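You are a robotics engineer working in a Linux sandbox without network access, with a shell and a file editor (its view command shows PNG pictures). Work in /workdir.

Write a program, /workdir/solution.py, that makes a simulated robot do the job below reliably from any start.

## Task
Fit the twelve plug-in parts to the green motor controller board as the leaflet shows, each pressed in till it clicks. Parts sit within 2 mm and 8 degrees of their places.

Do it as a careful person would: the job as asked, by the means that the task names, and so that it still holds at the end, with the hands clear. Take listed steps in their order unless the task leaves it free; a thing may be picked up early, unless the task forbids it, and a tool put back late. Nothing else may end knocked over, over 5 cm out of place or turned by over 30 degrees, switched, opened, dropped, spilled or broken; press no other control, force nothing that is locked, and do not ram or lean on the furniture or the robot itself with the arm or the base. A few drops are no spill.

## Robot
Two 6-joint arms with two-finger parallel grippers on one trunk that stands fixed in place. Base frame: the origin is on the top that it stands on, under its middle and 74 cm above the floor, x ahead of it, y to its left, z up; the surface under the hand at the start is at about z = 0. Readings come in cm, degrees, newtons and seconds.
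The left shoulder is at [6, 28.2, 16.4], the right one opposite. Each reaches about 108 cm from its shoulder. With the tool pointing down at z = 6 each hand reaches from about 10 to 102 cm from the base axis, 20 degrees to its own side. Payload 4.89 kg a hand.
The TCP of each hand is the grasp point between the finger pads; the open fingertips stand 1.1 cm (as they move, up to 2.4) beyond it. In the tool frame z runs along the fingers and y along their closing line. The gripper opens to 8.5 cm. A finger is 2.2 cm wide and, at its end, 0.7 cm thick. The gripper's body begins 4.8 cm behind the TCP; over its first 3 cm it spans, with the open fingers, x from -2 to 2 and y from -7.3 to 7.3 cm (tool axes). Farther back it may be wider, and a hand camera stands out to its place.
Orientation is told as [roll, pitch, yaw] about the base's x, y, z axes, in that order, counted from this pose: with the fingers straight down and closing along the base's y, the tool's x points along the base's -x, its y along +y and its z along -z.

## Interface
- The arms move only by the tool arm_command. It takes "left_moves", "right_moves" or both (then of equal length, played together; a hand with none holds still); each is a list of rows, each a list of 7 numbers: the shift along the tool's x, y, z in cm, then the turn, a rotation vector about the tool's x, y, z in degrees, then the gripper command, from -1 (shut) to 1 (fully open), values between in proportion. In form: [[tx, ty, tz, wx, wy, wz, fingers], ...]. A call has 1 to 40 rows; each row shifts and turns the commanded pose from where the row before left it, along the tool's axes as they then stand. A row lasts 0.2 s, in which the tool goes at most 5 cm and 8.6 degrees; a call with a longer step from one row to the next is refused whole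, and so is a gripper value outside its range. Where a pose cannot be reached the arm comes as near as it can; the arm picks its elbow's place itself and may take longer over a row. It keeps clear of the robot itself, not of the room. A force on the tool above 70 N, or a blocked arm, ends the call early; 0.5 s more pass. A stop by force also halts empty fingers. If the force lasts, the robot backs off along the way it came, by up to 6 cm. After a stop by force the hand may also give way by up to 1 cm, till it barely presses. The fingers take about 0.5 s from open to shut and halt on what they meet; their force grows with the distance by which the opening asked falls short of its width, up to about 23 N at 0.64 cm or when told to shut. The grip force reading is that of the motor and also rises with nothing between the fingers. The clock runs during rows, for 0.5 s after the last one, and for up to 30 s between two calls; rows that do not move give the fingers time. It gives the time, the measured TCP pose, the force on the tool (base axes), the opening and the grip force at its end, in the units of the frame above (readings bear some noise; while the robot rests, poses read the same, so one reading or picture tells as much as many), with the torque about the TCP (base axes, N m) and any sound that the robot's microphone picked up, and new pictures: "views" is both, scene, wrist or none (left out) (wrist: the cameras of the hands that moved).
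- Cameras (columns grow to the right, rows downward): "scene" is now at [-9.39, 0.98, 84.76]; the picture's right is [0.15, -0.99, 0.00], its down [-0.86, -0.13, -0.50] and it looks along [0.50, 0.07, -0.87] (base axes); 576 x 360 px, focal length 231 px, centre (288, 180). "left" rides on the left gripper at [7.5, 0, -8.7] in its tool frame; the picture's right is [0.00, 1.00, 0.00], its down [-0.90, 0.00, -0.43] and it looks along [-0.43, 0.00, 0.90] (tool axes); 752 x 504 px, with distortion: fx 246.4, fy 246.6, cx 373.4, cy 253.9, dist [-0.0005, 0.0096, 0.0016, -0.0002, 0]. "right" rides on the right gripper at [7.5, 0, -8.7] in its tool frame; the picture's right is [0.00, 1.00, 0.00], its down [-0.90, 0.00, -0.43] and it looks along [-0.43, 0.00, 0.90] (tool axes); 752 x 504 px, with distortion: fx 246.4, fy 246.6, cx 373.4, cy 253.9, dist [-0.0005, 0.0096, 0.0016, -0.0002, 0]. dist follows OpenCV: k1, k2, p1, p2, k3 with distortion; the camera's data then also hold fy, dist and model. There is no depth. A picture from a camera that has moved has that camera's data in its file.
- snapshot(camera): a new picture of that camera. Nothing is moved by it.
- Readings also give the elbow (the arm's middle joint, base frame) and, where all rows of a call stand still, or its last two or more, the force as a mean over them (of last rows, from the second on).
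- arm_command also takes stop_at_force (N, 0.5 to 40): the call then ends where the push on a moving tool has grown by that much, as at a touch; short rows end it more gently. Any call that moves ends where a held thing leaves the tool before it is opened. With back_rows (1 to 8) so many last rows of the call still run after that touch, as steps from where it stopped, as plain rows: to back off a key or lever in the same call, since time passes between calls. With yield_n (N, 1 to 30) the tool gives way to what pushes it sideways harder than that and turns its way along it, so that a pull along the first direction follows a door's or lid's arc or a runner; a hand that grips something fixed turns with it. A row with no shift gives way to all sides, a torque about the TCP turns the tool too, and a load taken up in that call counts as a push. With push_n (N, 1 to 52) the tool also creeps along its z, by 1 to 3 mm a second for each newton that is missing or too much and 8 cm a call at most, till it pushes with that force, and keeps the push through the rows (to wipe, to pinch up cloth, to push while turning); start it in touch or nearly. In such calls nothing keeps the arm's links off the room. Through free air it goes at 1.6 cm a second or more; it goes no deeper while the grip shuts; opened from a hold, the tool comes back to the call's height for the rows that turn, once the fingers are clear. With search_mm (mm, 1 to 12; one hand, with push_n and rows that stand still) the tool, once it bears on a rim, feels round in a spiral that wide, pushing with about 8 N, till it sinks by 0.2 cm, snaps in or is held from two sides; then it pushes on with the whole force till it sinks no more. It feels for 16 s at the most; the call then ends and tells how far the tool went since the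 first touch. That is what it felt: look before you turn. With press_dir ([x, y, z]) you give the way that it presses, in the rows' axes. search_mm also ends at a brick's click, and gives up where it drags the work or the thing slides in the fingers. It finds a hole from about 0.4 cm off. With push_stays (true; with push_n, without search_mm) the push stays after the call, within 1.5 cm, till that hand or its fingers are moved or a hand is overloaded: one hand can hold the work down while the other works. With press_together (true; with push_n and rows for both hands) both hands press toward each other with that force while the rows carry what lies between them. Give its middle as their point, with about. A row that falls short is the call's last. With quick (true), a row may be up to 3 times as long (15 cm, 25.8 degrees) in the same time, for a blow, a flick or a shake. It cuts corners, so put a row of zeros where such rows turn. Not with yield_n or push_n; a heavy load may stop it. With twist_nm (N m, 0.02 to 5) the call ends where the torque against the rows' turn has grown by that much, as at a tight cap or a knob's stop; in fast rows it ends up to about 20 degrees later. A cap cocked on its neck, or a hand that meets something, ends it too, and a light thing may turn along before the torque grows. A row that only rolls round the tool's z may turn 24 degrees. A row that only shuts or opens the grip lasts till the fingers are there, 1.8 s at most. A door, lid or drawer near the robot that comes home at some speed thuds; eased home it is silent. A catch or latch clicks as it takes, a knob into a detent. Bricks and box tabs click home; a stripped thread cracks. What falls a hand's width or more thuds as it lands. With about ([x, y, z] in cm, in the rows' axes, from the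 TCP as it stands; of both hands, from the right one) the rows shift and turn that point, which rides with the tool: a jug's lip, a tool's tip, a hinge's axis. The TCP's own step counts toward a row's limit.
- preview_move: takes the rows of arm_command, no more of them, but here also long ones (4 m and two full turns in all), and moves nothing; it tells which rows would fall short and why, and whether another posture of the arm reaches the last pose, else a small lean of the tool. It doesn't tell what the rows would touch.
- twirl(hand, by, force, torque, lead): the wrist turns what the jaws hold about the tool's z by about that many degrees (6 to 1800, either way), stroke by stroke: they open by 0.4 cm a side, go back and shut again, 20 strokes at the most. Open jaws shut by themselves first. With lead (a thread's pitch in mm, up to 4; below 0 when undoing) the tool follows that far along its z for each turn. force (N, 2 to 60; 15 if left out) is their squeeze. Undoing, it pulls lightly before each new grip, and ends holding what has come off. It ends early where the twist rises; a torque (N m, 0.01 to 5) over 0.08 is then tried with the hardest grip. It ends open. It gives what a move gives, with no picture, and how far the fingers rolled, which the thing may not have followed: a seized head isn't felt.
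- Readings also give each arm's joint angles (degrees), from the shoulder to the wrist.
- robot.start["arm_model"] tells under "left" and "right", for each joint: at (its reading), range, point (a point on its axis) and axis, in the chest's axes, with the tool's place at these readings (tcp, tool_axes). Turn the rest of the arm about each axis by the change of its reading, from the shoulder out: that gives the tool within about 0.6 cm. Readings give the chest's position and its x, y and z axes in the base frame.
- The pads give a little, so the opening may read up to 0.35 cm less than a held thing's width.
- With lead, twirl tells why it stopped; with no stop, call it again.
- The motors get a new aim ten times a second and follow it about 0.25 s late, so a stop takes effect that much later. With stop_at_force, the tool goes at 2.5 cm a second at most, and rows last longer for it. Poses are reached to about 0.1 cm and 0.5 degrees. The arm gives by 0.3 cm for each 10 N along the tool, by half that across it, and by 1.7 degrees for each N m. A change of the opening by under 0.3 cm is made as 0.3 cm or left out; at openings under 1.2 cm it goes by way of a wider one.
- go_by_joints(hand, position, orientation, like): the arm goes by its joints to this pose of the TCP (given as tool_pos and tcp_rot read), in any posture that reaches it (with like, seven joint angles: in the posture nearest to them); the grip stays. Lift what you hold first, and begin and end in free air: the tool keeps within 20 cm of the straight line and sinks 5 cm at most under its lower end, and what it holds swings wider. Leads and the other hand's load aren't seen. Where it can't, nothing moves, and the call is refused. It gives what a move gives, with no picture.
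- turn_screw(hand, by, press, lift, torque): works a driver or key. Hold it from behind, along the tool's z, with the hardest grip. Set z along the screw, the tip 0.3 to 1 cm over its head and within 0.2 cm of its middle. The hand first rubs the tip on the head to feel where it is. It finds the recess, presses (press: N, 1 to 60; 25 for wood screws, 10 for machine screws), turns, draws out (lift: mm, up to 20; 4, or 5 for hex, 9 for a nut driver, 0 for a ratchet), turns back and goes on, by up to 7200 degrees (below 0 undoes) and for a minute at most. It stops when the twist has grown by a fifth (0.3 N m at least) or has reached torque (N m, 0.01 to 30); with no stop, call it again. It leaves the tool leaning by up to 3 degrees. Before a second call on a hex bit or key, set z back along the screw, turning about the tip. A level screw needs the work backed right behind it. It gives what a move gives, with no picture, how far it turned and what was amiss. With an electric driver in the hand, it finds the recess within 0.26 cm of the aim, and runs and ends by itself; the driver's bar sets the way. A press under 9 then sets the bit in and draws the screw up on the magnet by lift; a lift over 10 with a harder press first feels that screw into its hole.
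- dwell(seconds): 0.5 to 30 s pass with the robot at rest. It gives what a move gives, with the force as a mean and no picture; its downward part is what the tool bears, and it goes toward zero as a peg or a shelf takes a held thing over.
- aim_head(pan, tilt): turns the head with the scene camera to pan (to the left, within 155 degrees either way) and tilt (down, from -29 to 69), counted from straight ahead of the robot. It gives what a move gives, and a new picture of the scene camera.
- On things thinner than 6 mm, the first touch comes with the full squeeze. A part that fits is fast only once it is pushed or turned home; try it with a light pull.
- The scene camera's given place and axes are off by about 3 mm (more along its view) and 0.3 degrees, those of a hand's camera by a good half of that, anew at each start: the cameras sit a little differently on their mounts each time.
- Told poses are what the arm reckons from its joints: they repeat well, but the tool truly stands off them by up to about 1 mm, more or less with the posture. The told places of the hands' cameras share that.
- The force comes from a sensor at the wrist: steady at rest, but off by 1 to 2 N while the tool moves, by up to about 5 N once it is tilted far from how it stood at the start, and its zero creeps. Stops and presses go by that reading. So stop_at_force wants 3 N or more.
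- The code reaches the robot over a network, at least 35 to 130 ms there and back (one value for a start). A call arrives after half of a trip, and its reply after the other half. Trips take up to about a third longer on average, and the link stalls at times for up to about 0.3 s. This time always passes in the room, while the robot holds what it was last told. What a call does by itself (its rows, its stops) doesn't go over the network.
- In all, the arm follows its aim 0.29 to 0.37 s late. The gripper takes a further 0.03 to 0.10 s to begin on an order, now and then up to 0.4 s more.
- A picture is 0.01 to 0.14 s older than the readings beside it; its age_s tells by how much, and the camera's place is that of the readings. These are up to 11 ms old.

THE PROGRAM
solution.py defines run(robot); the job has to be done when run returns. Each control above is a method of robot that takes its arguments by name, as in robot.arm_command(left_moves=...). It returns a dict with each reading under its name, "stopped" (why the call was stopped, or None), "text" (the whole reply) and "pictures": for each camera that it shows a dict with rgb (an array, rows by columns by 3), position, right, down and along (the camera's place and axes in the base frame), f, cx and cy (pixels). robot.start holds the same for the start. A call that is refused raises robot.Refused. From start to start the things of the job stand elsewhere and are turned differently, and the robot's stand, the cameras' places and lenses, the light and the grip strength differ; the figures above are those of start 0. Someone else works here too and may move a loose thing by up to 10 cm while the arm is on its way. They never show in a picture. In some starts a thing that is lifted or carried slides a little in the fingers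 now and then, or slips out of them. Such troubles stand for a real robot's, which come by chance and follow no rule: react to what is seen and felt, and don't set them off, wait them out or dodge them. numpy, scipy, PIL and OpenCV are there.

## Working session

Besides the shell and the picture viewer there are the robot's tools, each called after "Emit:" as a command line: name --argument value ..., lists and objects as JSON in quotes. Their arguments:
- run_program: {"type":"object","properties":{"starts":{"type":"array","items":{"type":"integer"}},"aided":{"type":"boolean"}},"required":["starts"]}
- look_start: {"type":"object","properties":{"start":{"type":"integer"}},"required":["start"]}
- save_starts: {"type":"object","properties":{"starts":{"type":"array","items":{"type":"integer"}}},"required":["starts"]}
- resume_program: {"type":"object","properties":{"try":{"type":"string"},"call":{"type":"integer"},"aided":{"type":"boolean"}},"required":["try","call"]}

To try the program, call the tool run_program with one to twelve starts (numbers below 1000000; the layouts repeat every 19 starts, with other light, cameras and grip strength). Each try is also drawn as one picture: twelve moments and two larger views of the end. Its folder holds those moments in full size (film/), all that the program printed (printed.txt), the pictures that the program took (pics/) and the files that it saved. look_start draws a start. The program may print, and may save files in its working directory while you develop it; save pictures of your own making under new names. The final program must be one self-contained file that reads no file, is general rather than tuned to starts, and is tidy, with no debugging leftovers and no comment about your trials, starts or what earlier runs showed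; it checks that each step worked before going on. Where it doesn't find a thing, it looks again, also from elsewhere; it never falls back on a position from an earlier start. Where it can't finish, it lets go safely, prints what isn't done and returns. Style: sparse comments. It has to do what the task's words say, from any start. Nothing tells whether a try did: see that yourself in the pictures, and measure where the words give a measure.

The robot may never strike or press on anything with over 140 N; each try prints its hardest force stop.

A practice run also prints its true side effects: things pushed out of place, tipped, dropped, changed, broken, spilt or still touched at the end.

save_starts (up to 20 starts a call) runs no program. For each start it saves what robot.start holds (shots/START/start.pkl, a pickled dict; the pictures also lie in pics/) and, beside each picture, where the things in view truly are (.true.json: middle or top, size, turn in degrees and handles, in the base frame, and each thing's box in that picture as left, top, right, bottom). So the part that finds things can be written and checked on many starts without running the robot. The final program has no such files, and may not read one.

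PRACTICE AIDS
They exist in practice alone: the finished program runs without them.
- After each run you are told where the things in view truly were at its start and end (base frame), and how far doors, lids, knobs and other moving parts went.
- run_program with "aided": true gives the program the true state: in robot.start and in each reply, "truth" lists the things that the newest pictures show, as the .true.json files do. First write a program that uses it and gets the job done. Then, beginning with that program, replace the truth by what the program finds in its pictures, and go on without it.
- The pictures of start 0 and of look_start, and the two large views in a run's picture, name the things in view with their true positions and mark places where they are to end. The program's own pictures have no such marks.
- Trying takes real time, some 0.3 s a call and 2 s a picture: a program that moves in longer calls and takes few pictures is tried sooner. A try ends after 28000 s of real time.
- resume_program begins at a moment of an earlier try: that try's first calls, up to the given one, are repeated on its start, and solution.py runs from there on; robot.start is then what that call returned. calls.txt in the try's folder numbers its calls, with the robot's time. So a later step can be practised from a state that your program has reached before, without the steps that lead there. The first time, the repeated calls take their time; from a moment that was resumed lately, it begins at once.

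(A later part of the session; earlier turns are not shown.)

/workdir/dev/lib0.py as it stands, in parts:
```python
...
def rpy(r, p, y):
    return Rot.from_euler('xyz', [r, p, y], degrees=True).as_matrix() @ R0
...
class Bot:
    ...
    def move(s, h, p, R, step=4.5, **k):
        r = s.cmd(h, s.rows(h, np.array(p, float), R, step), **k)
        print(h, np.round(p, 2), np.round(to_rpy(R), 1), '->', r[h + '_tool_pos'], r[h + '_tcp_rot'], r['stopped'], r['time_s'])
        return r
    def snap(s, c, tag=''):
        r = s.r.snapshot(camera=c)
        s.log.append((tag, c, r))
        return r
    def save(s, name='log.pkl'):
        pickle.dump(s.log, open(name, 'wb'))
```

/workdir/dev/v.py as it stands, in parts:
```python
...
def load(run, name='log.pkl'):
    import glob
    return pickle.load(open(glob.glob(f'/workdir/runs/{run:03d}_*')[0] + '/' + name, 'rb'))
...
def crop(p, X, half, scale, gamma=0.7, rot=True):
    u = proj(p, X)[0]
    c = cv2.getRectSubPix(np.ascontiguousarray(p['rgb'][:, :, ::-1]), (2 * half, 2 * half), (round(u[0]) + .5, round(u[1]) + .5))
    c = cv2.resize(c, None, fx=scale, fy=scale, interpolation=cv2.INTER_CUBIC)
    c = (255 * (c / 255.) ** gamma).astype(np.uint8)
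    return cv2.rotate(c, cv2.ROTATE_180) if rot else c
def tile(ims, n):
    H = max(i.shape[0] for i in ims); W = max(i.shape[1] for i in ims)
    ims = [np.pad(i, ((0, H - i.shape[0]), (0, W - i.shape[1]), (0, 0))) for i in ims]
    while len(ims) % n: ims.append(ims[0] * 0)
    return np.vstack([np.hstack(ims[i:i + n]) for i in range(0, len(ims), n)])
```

View /workdir/pics/a.png

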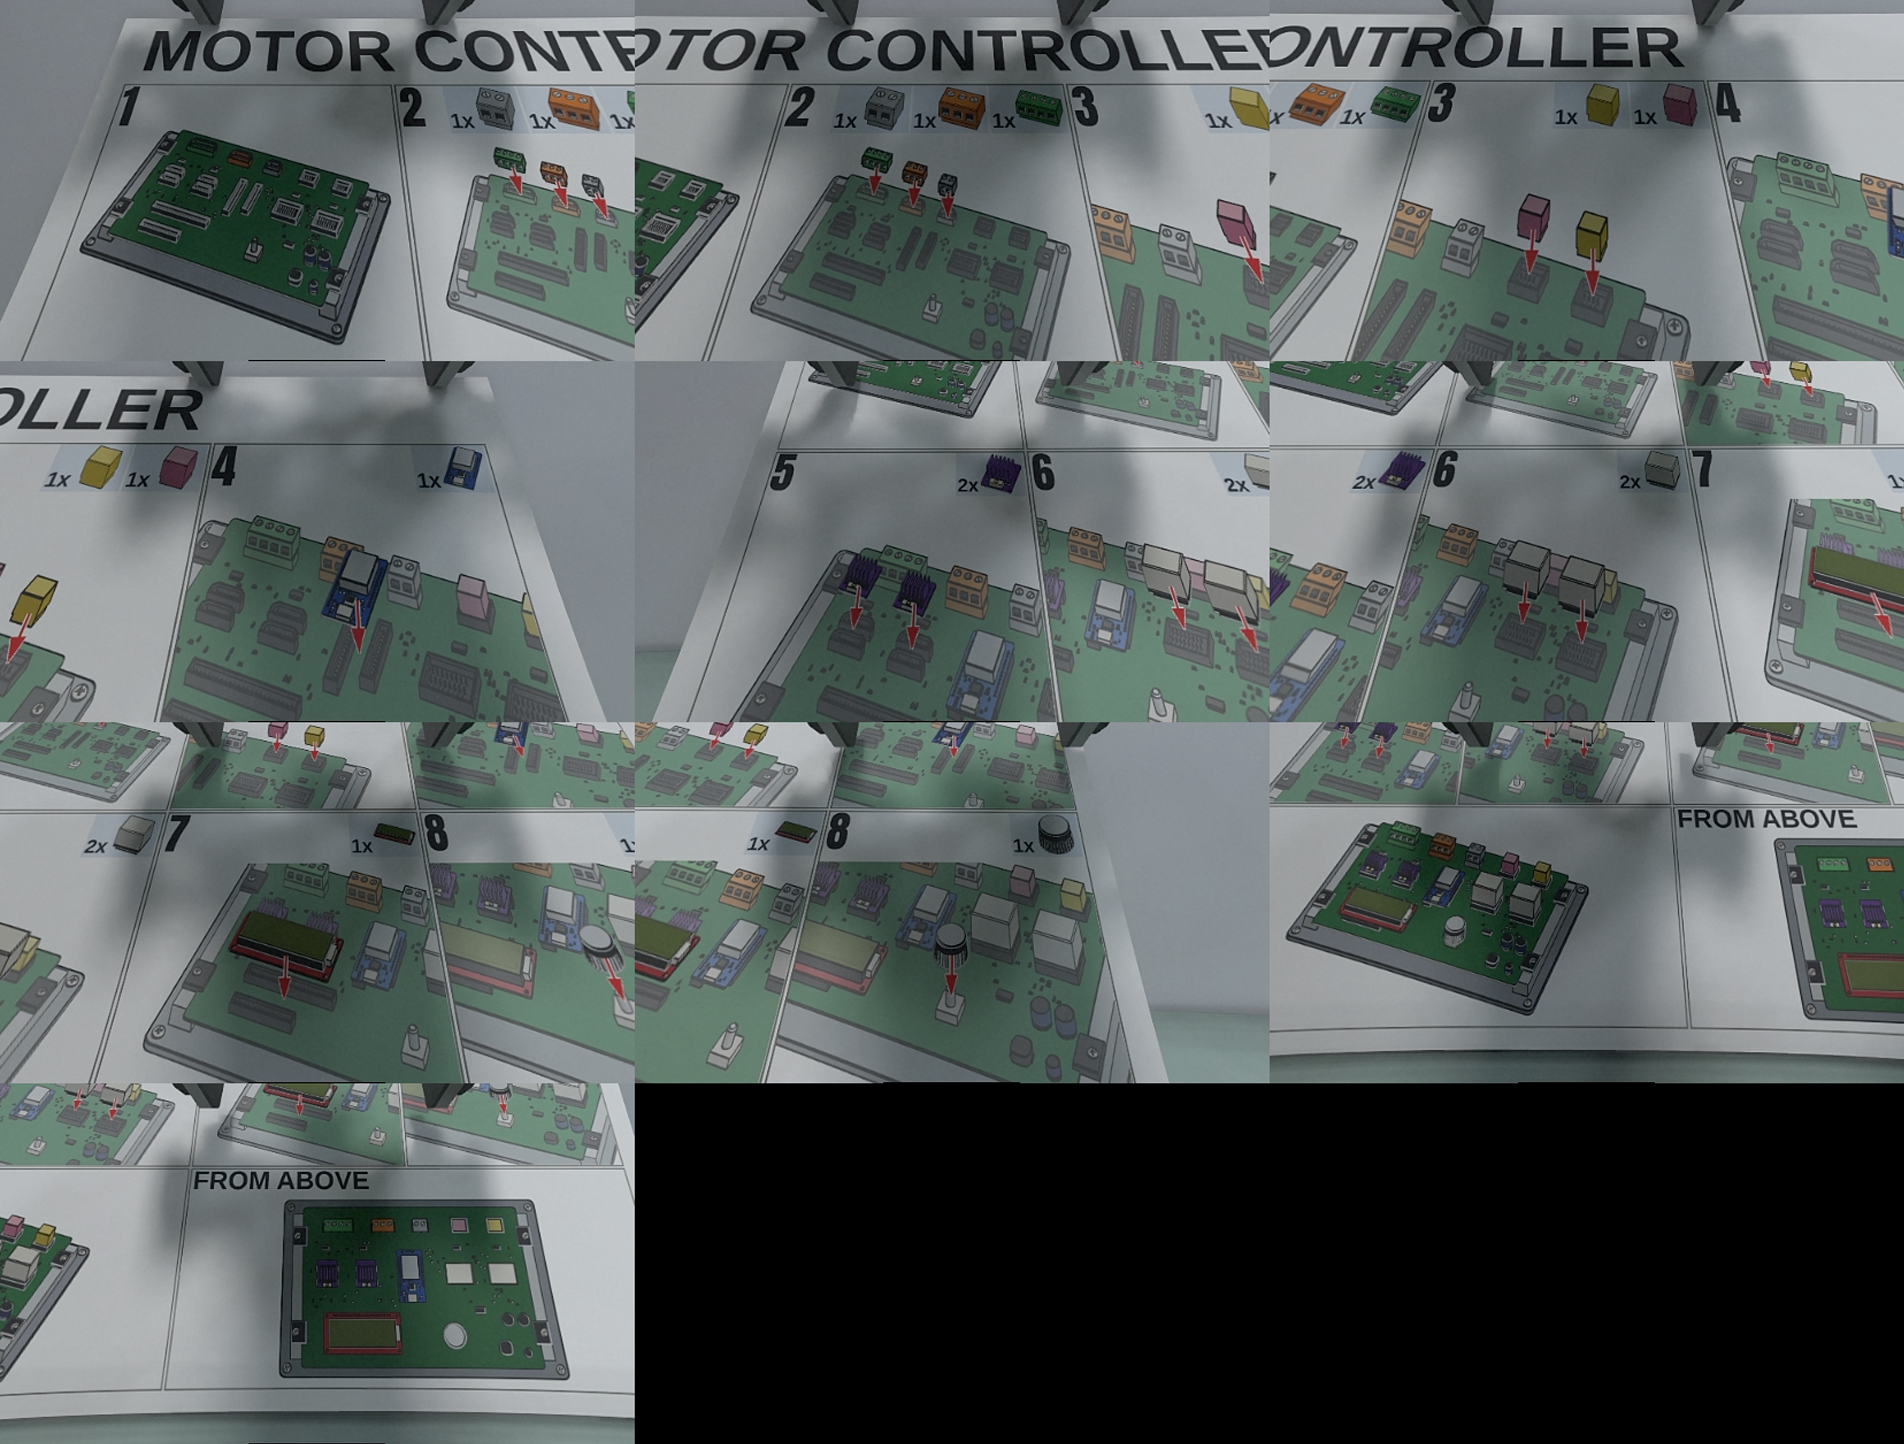

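View /workdir/pics/b.png

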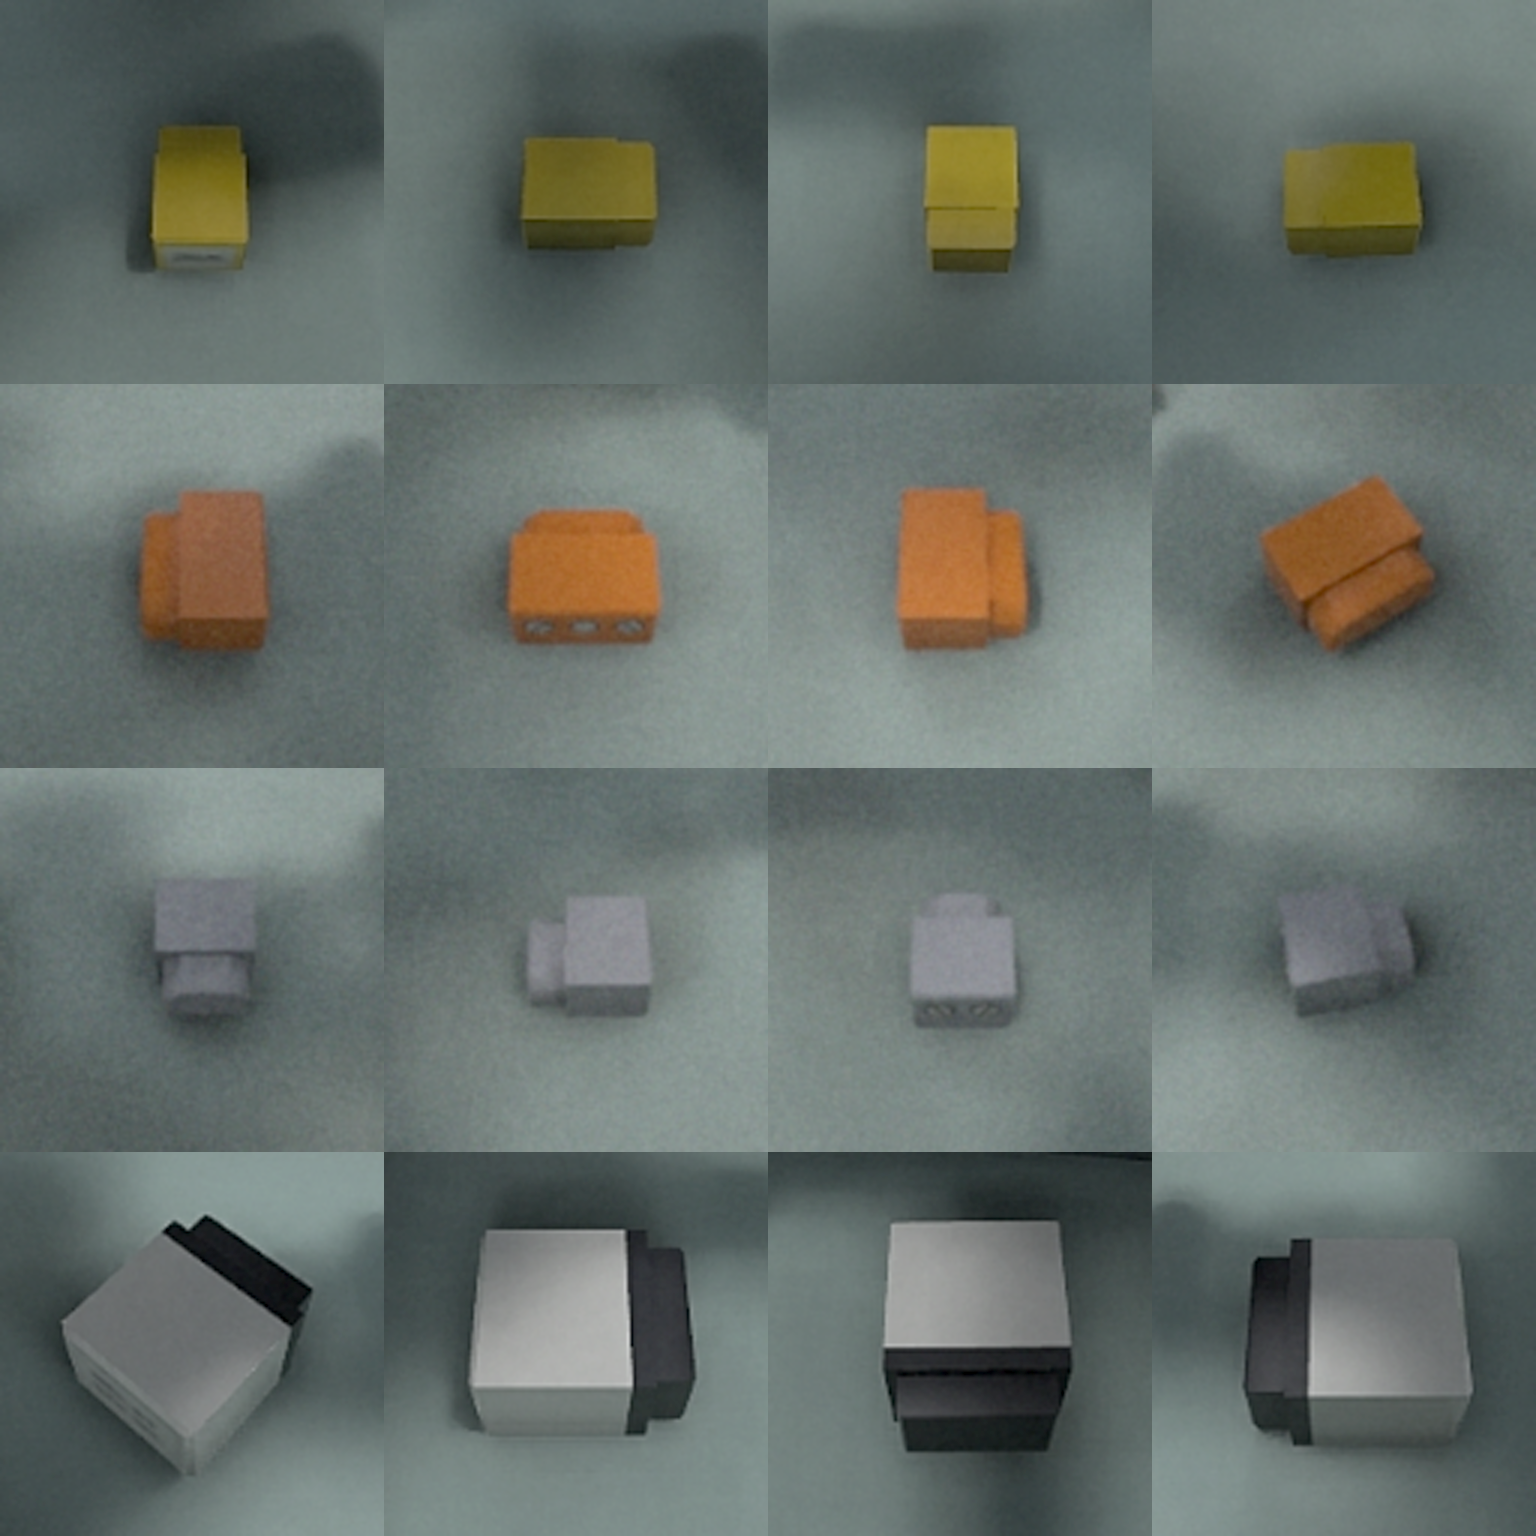

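View /workdir/pics/c.png

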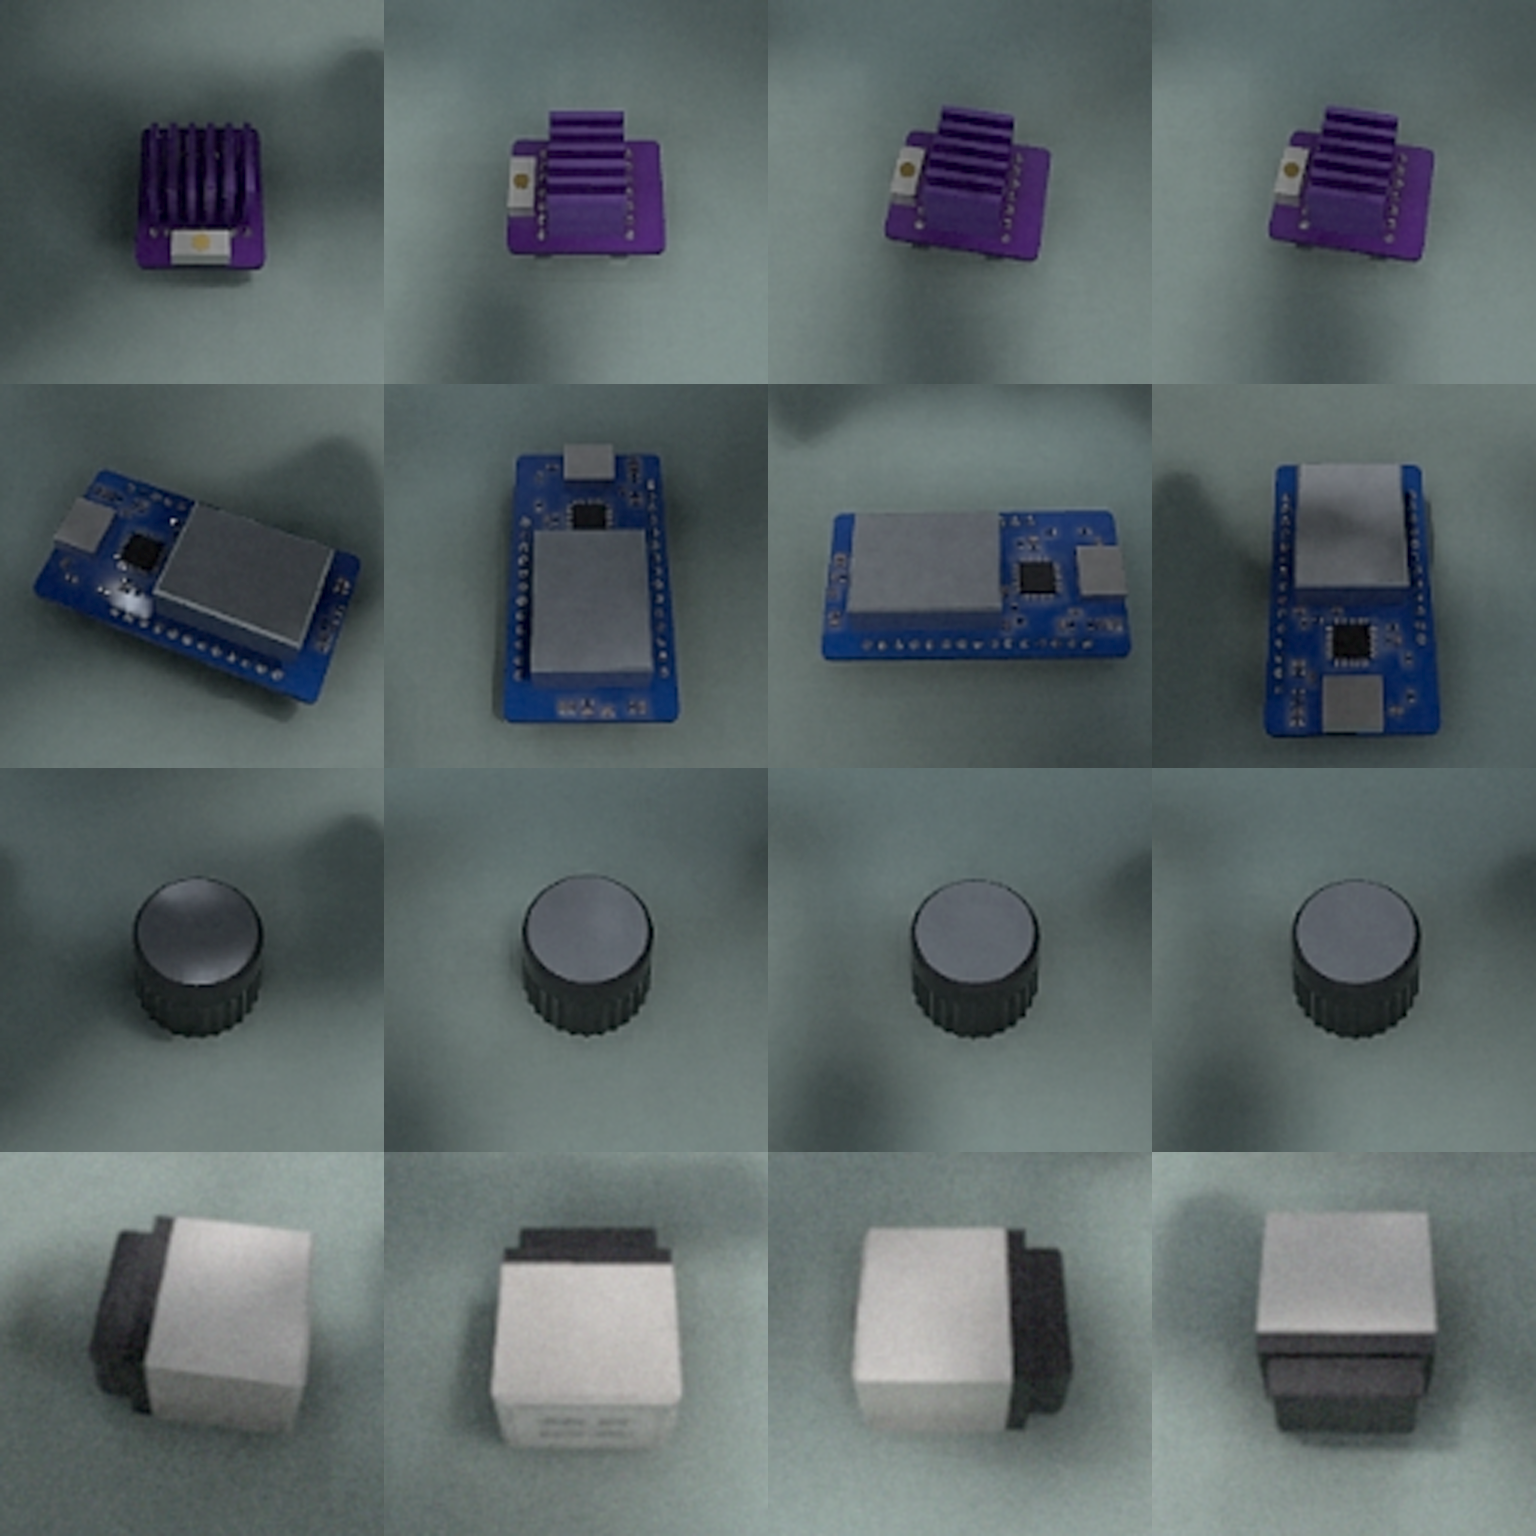

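```bash
cd /workdir/dev; cat > lay.py <<'EOF'
import json,pickle,numpy as np,cv2
S=7
img=np.full((90*S,150*S,3),255,np.uint8)
P=lambda x,y:(int((60-y)*S),int((75-x)*S))
col={'knob':(0,0,0),'processor':(255,80,0),'green t':(0,180,0),'grey':(130,130,130),'orange t':(0,130,255),'pink':(200,120,255),'yellow':(0,220,220),'driver':(160,0,130),'display':(0,0,220),'relay':(200,200,160)}
for i in range(19):
    T={}
    for c in ['scene','left','right']:
        for t in json.load(open(f'../shots/{i}/pics/000_{c}.true.json'))['things']:
            T[(t['name'],tuple(t['centre']))]=t
    d=pickle.load(open(f'../shots/{i}/start.pkl','rb'))
    L=[t for t in T.values() if t['name']=='leaflet'][0]
    ps=[t for t in T.values() if any(k in t['name'] for k in col)]
    rel=np.array([np.array(t['centre'][:2])-L['centre'][:2] for t in ps])
    dm=min(np.linalg.norm(a-b) for i1,a in enumerate(rel) for b in rel[:i1])
    print(i,L['centre'][:2],L['yaw'],len(ps),'rel x',rel[:,0].min().round(),rel[:,0].max().round(),'y',rel[:,1].min().round(),rel[:,1].max().round(),'mind',dm.round(1),set(t['tilt'] for t in ps),d['arm_model']['left']['point'][0],d['arm_model']['right']['point'][0],round(d['pictures']['left']['f']),round(d['pictures']['right']['f']),[(t['name'][:12],t['centre'][:2]) for t in T.values() if t not in ps and t is not L][:2])
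    for t in ps:
        c=[v for k,v in col.items() if k in t['name']][0]
        x,y=t['centre'][:2]
        cv2.circle(img,P(x,y),5,c,-1); cv2.putText(img,str(i),P(x,y-1),0,.35,(0,0,0))
        if t['tilt']:
            a=np.radians(t['yaw']-90); cv2.line(img,P(x,y),P(x+3*np.cos(a),y+3*np.sin(a)),c,2)
for y in (42,-42): cv2.circle(img,P(6,y),int(7.5*S),(0,0,0))
cv2.circle(img,P(0,0),int(4*S),(0,0,0))
cv2.imwrite('../pics/a.png',img[:,:120*S])
EOF
python3 lay.py
cat > e3.py <<'EOF'
def run(robot):
    b = Bot(robot)
    b.move('left', [40, 20, 25], rpy(0, 0, 0))
    b.move('right', [40, -24, 30], rpy(0, 0, 0))
    b.move('right', [40, -5, 30], rpy(50, 0, 90) if 0 else rpy(0, -70, 90))
    b.snap('right', 'hand')
    b.move('right', [37, 9, 32], rpy(0, -90, 90))
    b.snap('right', 'hand')
    b.move('right', [37, 5, 35], rpy(0, -90, 90))
    b.move('left', [40, 20, 25], rpy(0, 0, -90))
    b.snap('right', 'hand')
    b.g['left'] = -0.5
    b.move('left', [40, 20, 25], rpy(0, 0, -90))
    b.snap('right', 'hand')
    b.snap('left', 'own')
    b.move('left', [40, 20, 25], rpy(0, 0, 90))
    b.snap('right', 'hand')
    b.move('right', [40, -10, 30], rpy(0, -60, 90))
    b.move('left', [45, 40, 30], rpy(0, 0, 0))
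    b.move('right', [30, 0, 30], rpy(0, -60, 170))
    b.snap('right', 'trunk')
    b.move('right', [35, 0, 20], rpy(0, 0, 90))
    b.move('right', [35, 0, 20], rpy(0, 0, 0))
    b.g['right'] = -0.5
    for x, y, a in ((46, 8, 0), (46, 0, 0), (46, -7, 0), (41, -7, 0), (41, 1, 0), (41, 8, 0), (35, 8, 0), (35, -4, 0), (32, -2, 90), (39, -3, 90), (39, 10, 90), (32, 10, 90), (38, 6, -90), (38, -6, -90)):
        b.move('right', [x, y, 7.5], rpy(0, 0, a))
        b.snap('right', 'board')
    b.save()
EOF
cat lib0.py e3.py > ../solution.py
```

```text
0 [64.5, 3.2] -91.0 11 rel x -44.0 -14.0 y -37.0 32.0 mind 5.7 {0, 90} [6.0, 42.0, 0.0] [6.0, -42.0, 0.0] 246 246 []
1 [49.8, -16.2] -91.0 12 rel x -51.0 -11.0 y -28.0 48.0 mind 9.4 {0, 90} [6.0, 42.0, 0.0] [6.0, -42.0, 0.0] 246 246 [('orange grip ', [32.8, -77.0])]
2 [64.7, 4.6] -91.0 12 rel x -43.0 -9.0 y -32.0 35.0 mind 5.1 {0, 90} [6.0, 42.0, 0.0] [6.0, -42.0, 0.0] 246 246 []
3 [63.9, 10.0] -90.0 12 rel x -46.0 -14.0 y -38.0 40.0 mind 5.0 {0, 90} [6.0, 42.0, 0.0] [6.0, -42.0, 0.0] 246 246 [('orange grip ', [47.8, -57.0])]
4 [58.5, 6.9] -94.0 11 rel x -49.0 -13.0 y -37.0 22.0 mind 8.0 {0, 90} [6.0, 42.0, 0.0] [6.0, -42.0, 0.0] 246 246 []
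5 [64.6, -8.4] -89.0 11 rel x -48.0 -8.0 y -34.0 35.0 mind 4.8 {0, 90} [6.0, 42.0, 0.0] [6.0, -42.0, 0.0] 246 246 []
6 [64.5, -3.3] -92.0 12 rel x -47.0 -13.0 y -23.0 36.0 mind 6.3 {0, 90} [6.0, 42.0, 0.0] [6.0, -42.0, 0.0] 246 246 [('orange grip ', [47.8, -67.0])]
7 [64.0, 5.5] -90.0 12 rel x -45.0 -6.0 y -42.0 31.0 mind 6.2 {0, 90} [6.0, 42.0, 0.0] [6.0, -42.0, 0.0] 246 246 []
8 [55.0, -2.6] -90.0 12 rel x -52.0 -13.0 y -38.0 30.0 mind 6.4 {0, 90} [6.0, 42.0, 0.0] [6.0, -42.0, 0.0] 246 246 [('orange grip ', [37.8, -67.0]), ('teal lithium', [18.8, -65.8])]
9 [58.1, 14.3] -91.0 12 rel x -42.0 -14.0 y -44.0 20.0 mind 6.0 {0, 90} [6.0, 42.0, 0.0] [6.0, -42.0, 0.0] 246 246 []
10 [49.5, 2.6] -91.0 11 rel x -48.0 -7.0 y -31.0 33.0 mind 6.3 {0, 90} [6.0, 42.0, 0.0] [6.0, -42.0, 0.0] 246 246 [('orange grip ', [32.8, -62.0]), ('green main b', [32.8, -73.0])]
11 [58.9, 0.0] -90.0 12 rel x -46.0 -13.0 y -34.0 38.0 mind 7.2 {0, 90} [6.0, 42.0, 0.0] [6.0, -42.0, 0.0] 246 246 [('orange grip ', [42.8, -67.0]), ('teal lithium', [23.8, -65.8])]
12 [52.8, -7.4] -92.0 12 rel x -46.0 -10.0 y -26.0 41.0 mind 5.7 {0, 90} [6.0, 42.0, 0.0] [6.0, -42.0, 0.0] 246 246 []
13 [53.9, 0.0] -90.0 12 rel x -43.0 -13.0 y -37.0 39.0 mind 6.0 {0, 90} [6.0, 42.0, 0.0] [6.0, -42.0, 0.0] 246 246 [('orange grip ', [37.8, -67.0]), ('green main b', [37.8, -78.0])]
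14 [63.8, -4.2] -89.0 12 rel x -47.0 -14.0 y -29.0 38.0 mind 5.9 {0, 90} [6.0, 42.0, 0.0] [6.0, -42.0, 0.0] 246 246 [('orange grip ', [47.8, -67.0])]
15 [58.0, -1.8] -90.0 10 rel x -47.0 -11.0 y -26.0 40.0 mind 6.7 {0, 90} [6.0, 42.0, 0.0] [6.0, -42.0, 0.0] 246 246 [('orange grip ', [42.8, -62.0])]
16 [63.3, 9.6] -92.0 10 rel x -50.0 -13.0 y -35.0 21.0 mind 7.4 {0, 90} [6.0, 42.0, 0.0] [6.0, -42.0, 0.0] 246 246 [('orange grip ', [47.8, -67.0]), ('green main b', [47.8, -78.0])]
17 [64.2, 7.6] -89.0 12 rel x -50.0 -15.0 y -30.0 26.0 mind 5.4 {0, 90} [6.0, 42.0, 0.0] [6.0, -42.0, 0.0] 246 246 []
18 [64.6, 10.3] -90.0 11 rel x -46.0 -9.0 y -30.0 25.0 mind 5.7 {0, 90} [6.0, 42.0, 0.0] [6.0, -42.0, 0.0] 246 246 [('orange grip ', [47.8, -57.0])]
```

View /workdir/pics/a.png

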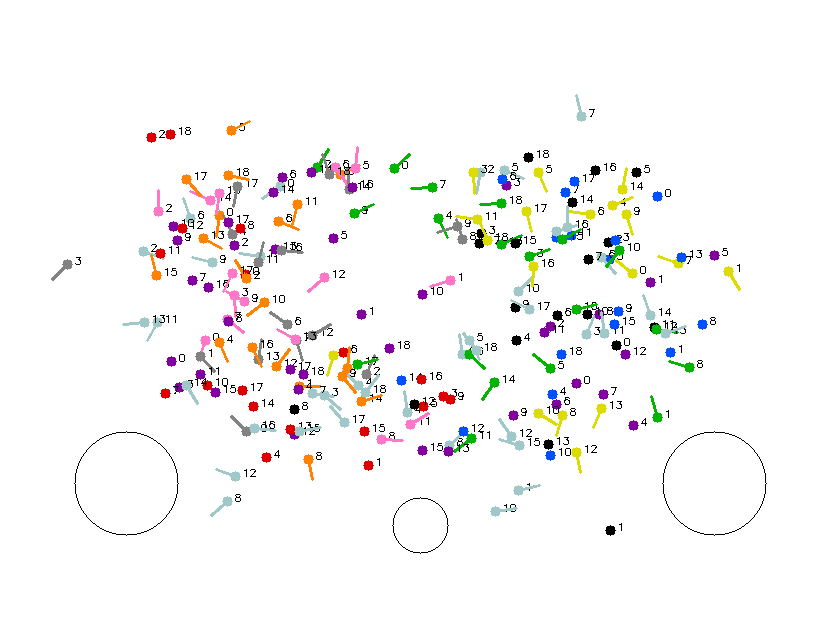

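Emit:
run_program --starts '[0]'

```text
start 0: the program ran to its end; ended at 60 s after 48 calls; force stops 0; side effects: none; picture: runs/004_start0/film.png
truly, at the start (base frame, cm): green terminal block middle [50.9, 3.6, 0.7], turned 44.0 degrees; orange terminal block middle [44.2, 28.6, 0.7], turned -98.0 degrees; pink fuse middle [26.3, 30.6, 0.7], turned -111.0 degrees; yellow fuse middle [36.0, -30.4, 0.7], turned 143.0 degrees; white relay middle [48.3, 19.9, 1.1], turned -148.0 degrees; white relay middle [24.3, -6.0, 1.1], turned 97.0 degrees; purple motor driver middle [20.2, -22.4, 1.1], turned 134.0 degrees; purple motor driver middle [23.4, 35.5, 1.1], turned 108.0 degrees; blue processor module middle [47.0, -33.9, 0.8], turned 17.0 degrees; red display module middle [35.8, 24.9, 0.9], turned 78.0 degrees; black knob middle [25.7, -28.1, 0.9], turned 109.0 degrees; leaflet middle [64.5, 3.2, 13.3], turned -91.0 degrees
truly, at the end (base frame, cm): green terminal block middle [50.9, 3.6, 0.7], turned 44.0 degrees; orange terminal block middle [44.2, 28.6, 0.7], turned -98.0 degrees; grey terminal block middle [20.4, 18.5, 0.7], turned -28.0 degrees; pink fuse middle [26.3, 30.6, 0.7], turned -111.0 degrees; white relay middle [48.3, 19.9, 1.1], turned -148.0 degrees; white relay middle [24.3, -6.0, 1.1], turned 97.0 degrees; purple motor driver middle [20.2, -22.4, 1.1], turned 134.0 degrees; purple motor driver middle [23.4, 35.5, 1.1], turned 108.0 degrees; blue processor module middle [47.0, -33.9, 0.8], turned 17.0 degrees; red display module middle [35.8, 24.9, 0.9], turned 78.0 degrees; black knob middle [25.7, -28.1, 0.9], turned 109.0 degrees; leaflet middle [64.5, 3.2, 13.3], turned -91.0 degrees
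[  0. -70.  90.] -> [40.03, -5.0, 30.14] [0.3, -70.2, 89.5] None 7.0
solution.py:46: UserWarning: Gimbal lock detected. Setting third angle to zero since it is not possible to uniquely determine all angles.
  b.move('right', [37, 9, 32], rpy(0, -90, 90))
right [37  9 32] [ 90. -90.   0.] -> [36.88, 9.0, 31.83] [14.0, -89.2, 76.2] None 8.8
solution.py:48: UserWarning: Gimbal lock detected. Setting third angle to zero since it is not possible to uniquely determine all angles.
  b.move('right', [37, 5, 35], rpy(0, -90, 90))
right [37  5 35] [ 90. -90.   0.] -> [37.02, 4.97, 34.96] [-156.4, -89.5, -113.5] None 10.1
left [40 20 25] [  0.   0. -90.] -> [39.95, 20.01, 25.01] [-0.1, -0.1, -90.0] None 13.2
left [40 20 25] [  0.   0. -90.] -> [39.96, 20.01, 24.99] [0.3, 0.0, -90.0] None 14.3
left [40 20 25] [ 0.  0. 90.] -> [40.0, 20.02, 24.97] [0.4, -0.1, 90.3] None 19.9
right [ 40 -10  30] [  0. -60.  90.] -> [39.9, -10.0, 29.97] [-0.3, -60.3, 90.1] None 22.0
left [45 40 30] [0. 0. 0.] -> [45.0, 39.98, 30.07] [-0.2, 0.0, 0.0] None 25.1
right [30  0 30] [  0. -60. 170.] -> [30.0, -0.03, 29.98] [0.2, -60.4, 170.2] None 28.1
right [35  0 20] [ 0.  0. 90.] -> [35.09, 0.01, 20.05] [-0.2, 0.0, 89.7] None 31.7
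right [35  0 20] [0. 0. 0.] -> [34.94, 0.02, 19.99] [-0.1, -0.2, 0.0] None 34.9
right [46.   8.   7.5] [0. 0. 0.] -> [45.88, 8.01, 7.53] [0.1, 0.2, 0.1] None 36.6
right [46.   0.   7.5] [0. 0. 0.] -> [46.04, -0.03, 7.54] [0.4, 0.1, 0.1] None 37.9
right [46.  -7.   7.5] [0. 0. 0.] -> [45.92, -7.05, 7.48] [-0.1, 0.0, 0.1] None 39.2
right [41.  -7.   7.5] [0. 0. 0.] -> [41.06, -6.93, 7.52] [-0.2, -0.1, 0.1] None 40.4
right [41.   1.   7.5] [0. 0. 0.] -> [41.02, 1.04, 7.48] [-0.5, 0.0, -0.4] None 41.7
right [41.   8.   7.5] [0. 0. 0.] -> [41.01, 8.0, 7.56] [0.1, 0.1, 0.1] None 43.0
right [35.   8.   7.5] [0. 0. 0.] -> [35.01, 7.96, 7.51] [0.2, 0.0, 0.1] None 44.2
right [35.  -4.   7.5] [0. 0. 0.] -> [34.98, -3.97, 7.42] [0.4, 0.1, 0.1] None 45.7
right [32.  -2.   7.5] [ 0.  0. 90.] -> [32.0, -1.99, 7.56] [0.0, 0.1, 90.0] None 48.9
right [39.  -3.   7.5] [ 0.  0. 90.] -> [39.03, -3.06, 7.54] [0.2, 0.1, 90.0] None 50.2
right [39.  10.   7.5] [ 0.  0. 90.] -> [38.98, 10.04, 7.44] [-0.4, 0.2, 90.0] None 51.6
right [32.  10.   7.5] [ 0.  0. 90.] -> [32.05, 10.01, 7.5] [0.0, 0.0, 89.9] None 52.9
right [38.   6.   7.5] [  0.   0. -90.] -> [37.98, 6.0, 7.5] [0.1, 0.2, -90.1] None 58.4
right [38.  -6.   7.5] [  0.   0. -90.] -> [37.99, -5.98, 7.54] [-0.3, 0.3, -90.0] None 59.9
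```

```bash
cd /workdir/dev; python3 -c "
from v import *
L=load(4)
G=lambda i:(255*(cv2.rotate(i[:,:,::-1],cv2.ROTATE_180)/255.)**0.6).astype(np.uint8)
ims=[G(r['pictures'][c]['rgb']) for t,c,r in L if t!='board']
cv2.imwrite('../pics/a.png',tile([ims[i] for i in (0,1,2,3,5,6)],2))
B=[r['pictures'][c] for t,c,r in L if t=='board']
cv2.imwrite('../pics/b.png',tile([crop(B[0],[43,7,2],64,4,.5),crop(B[1],[43,-1,2],64,4,.5),crop(B[3],[38.5,-5,2],64,4,.5),crop(B[5],[38.5,10,2],64,4,.5),crop(B[4],[38.5,3,2],64,4,.5),crop(B[7],[33,-2,2],64,4,.5)],3))
"
```

```text
(no output)
```

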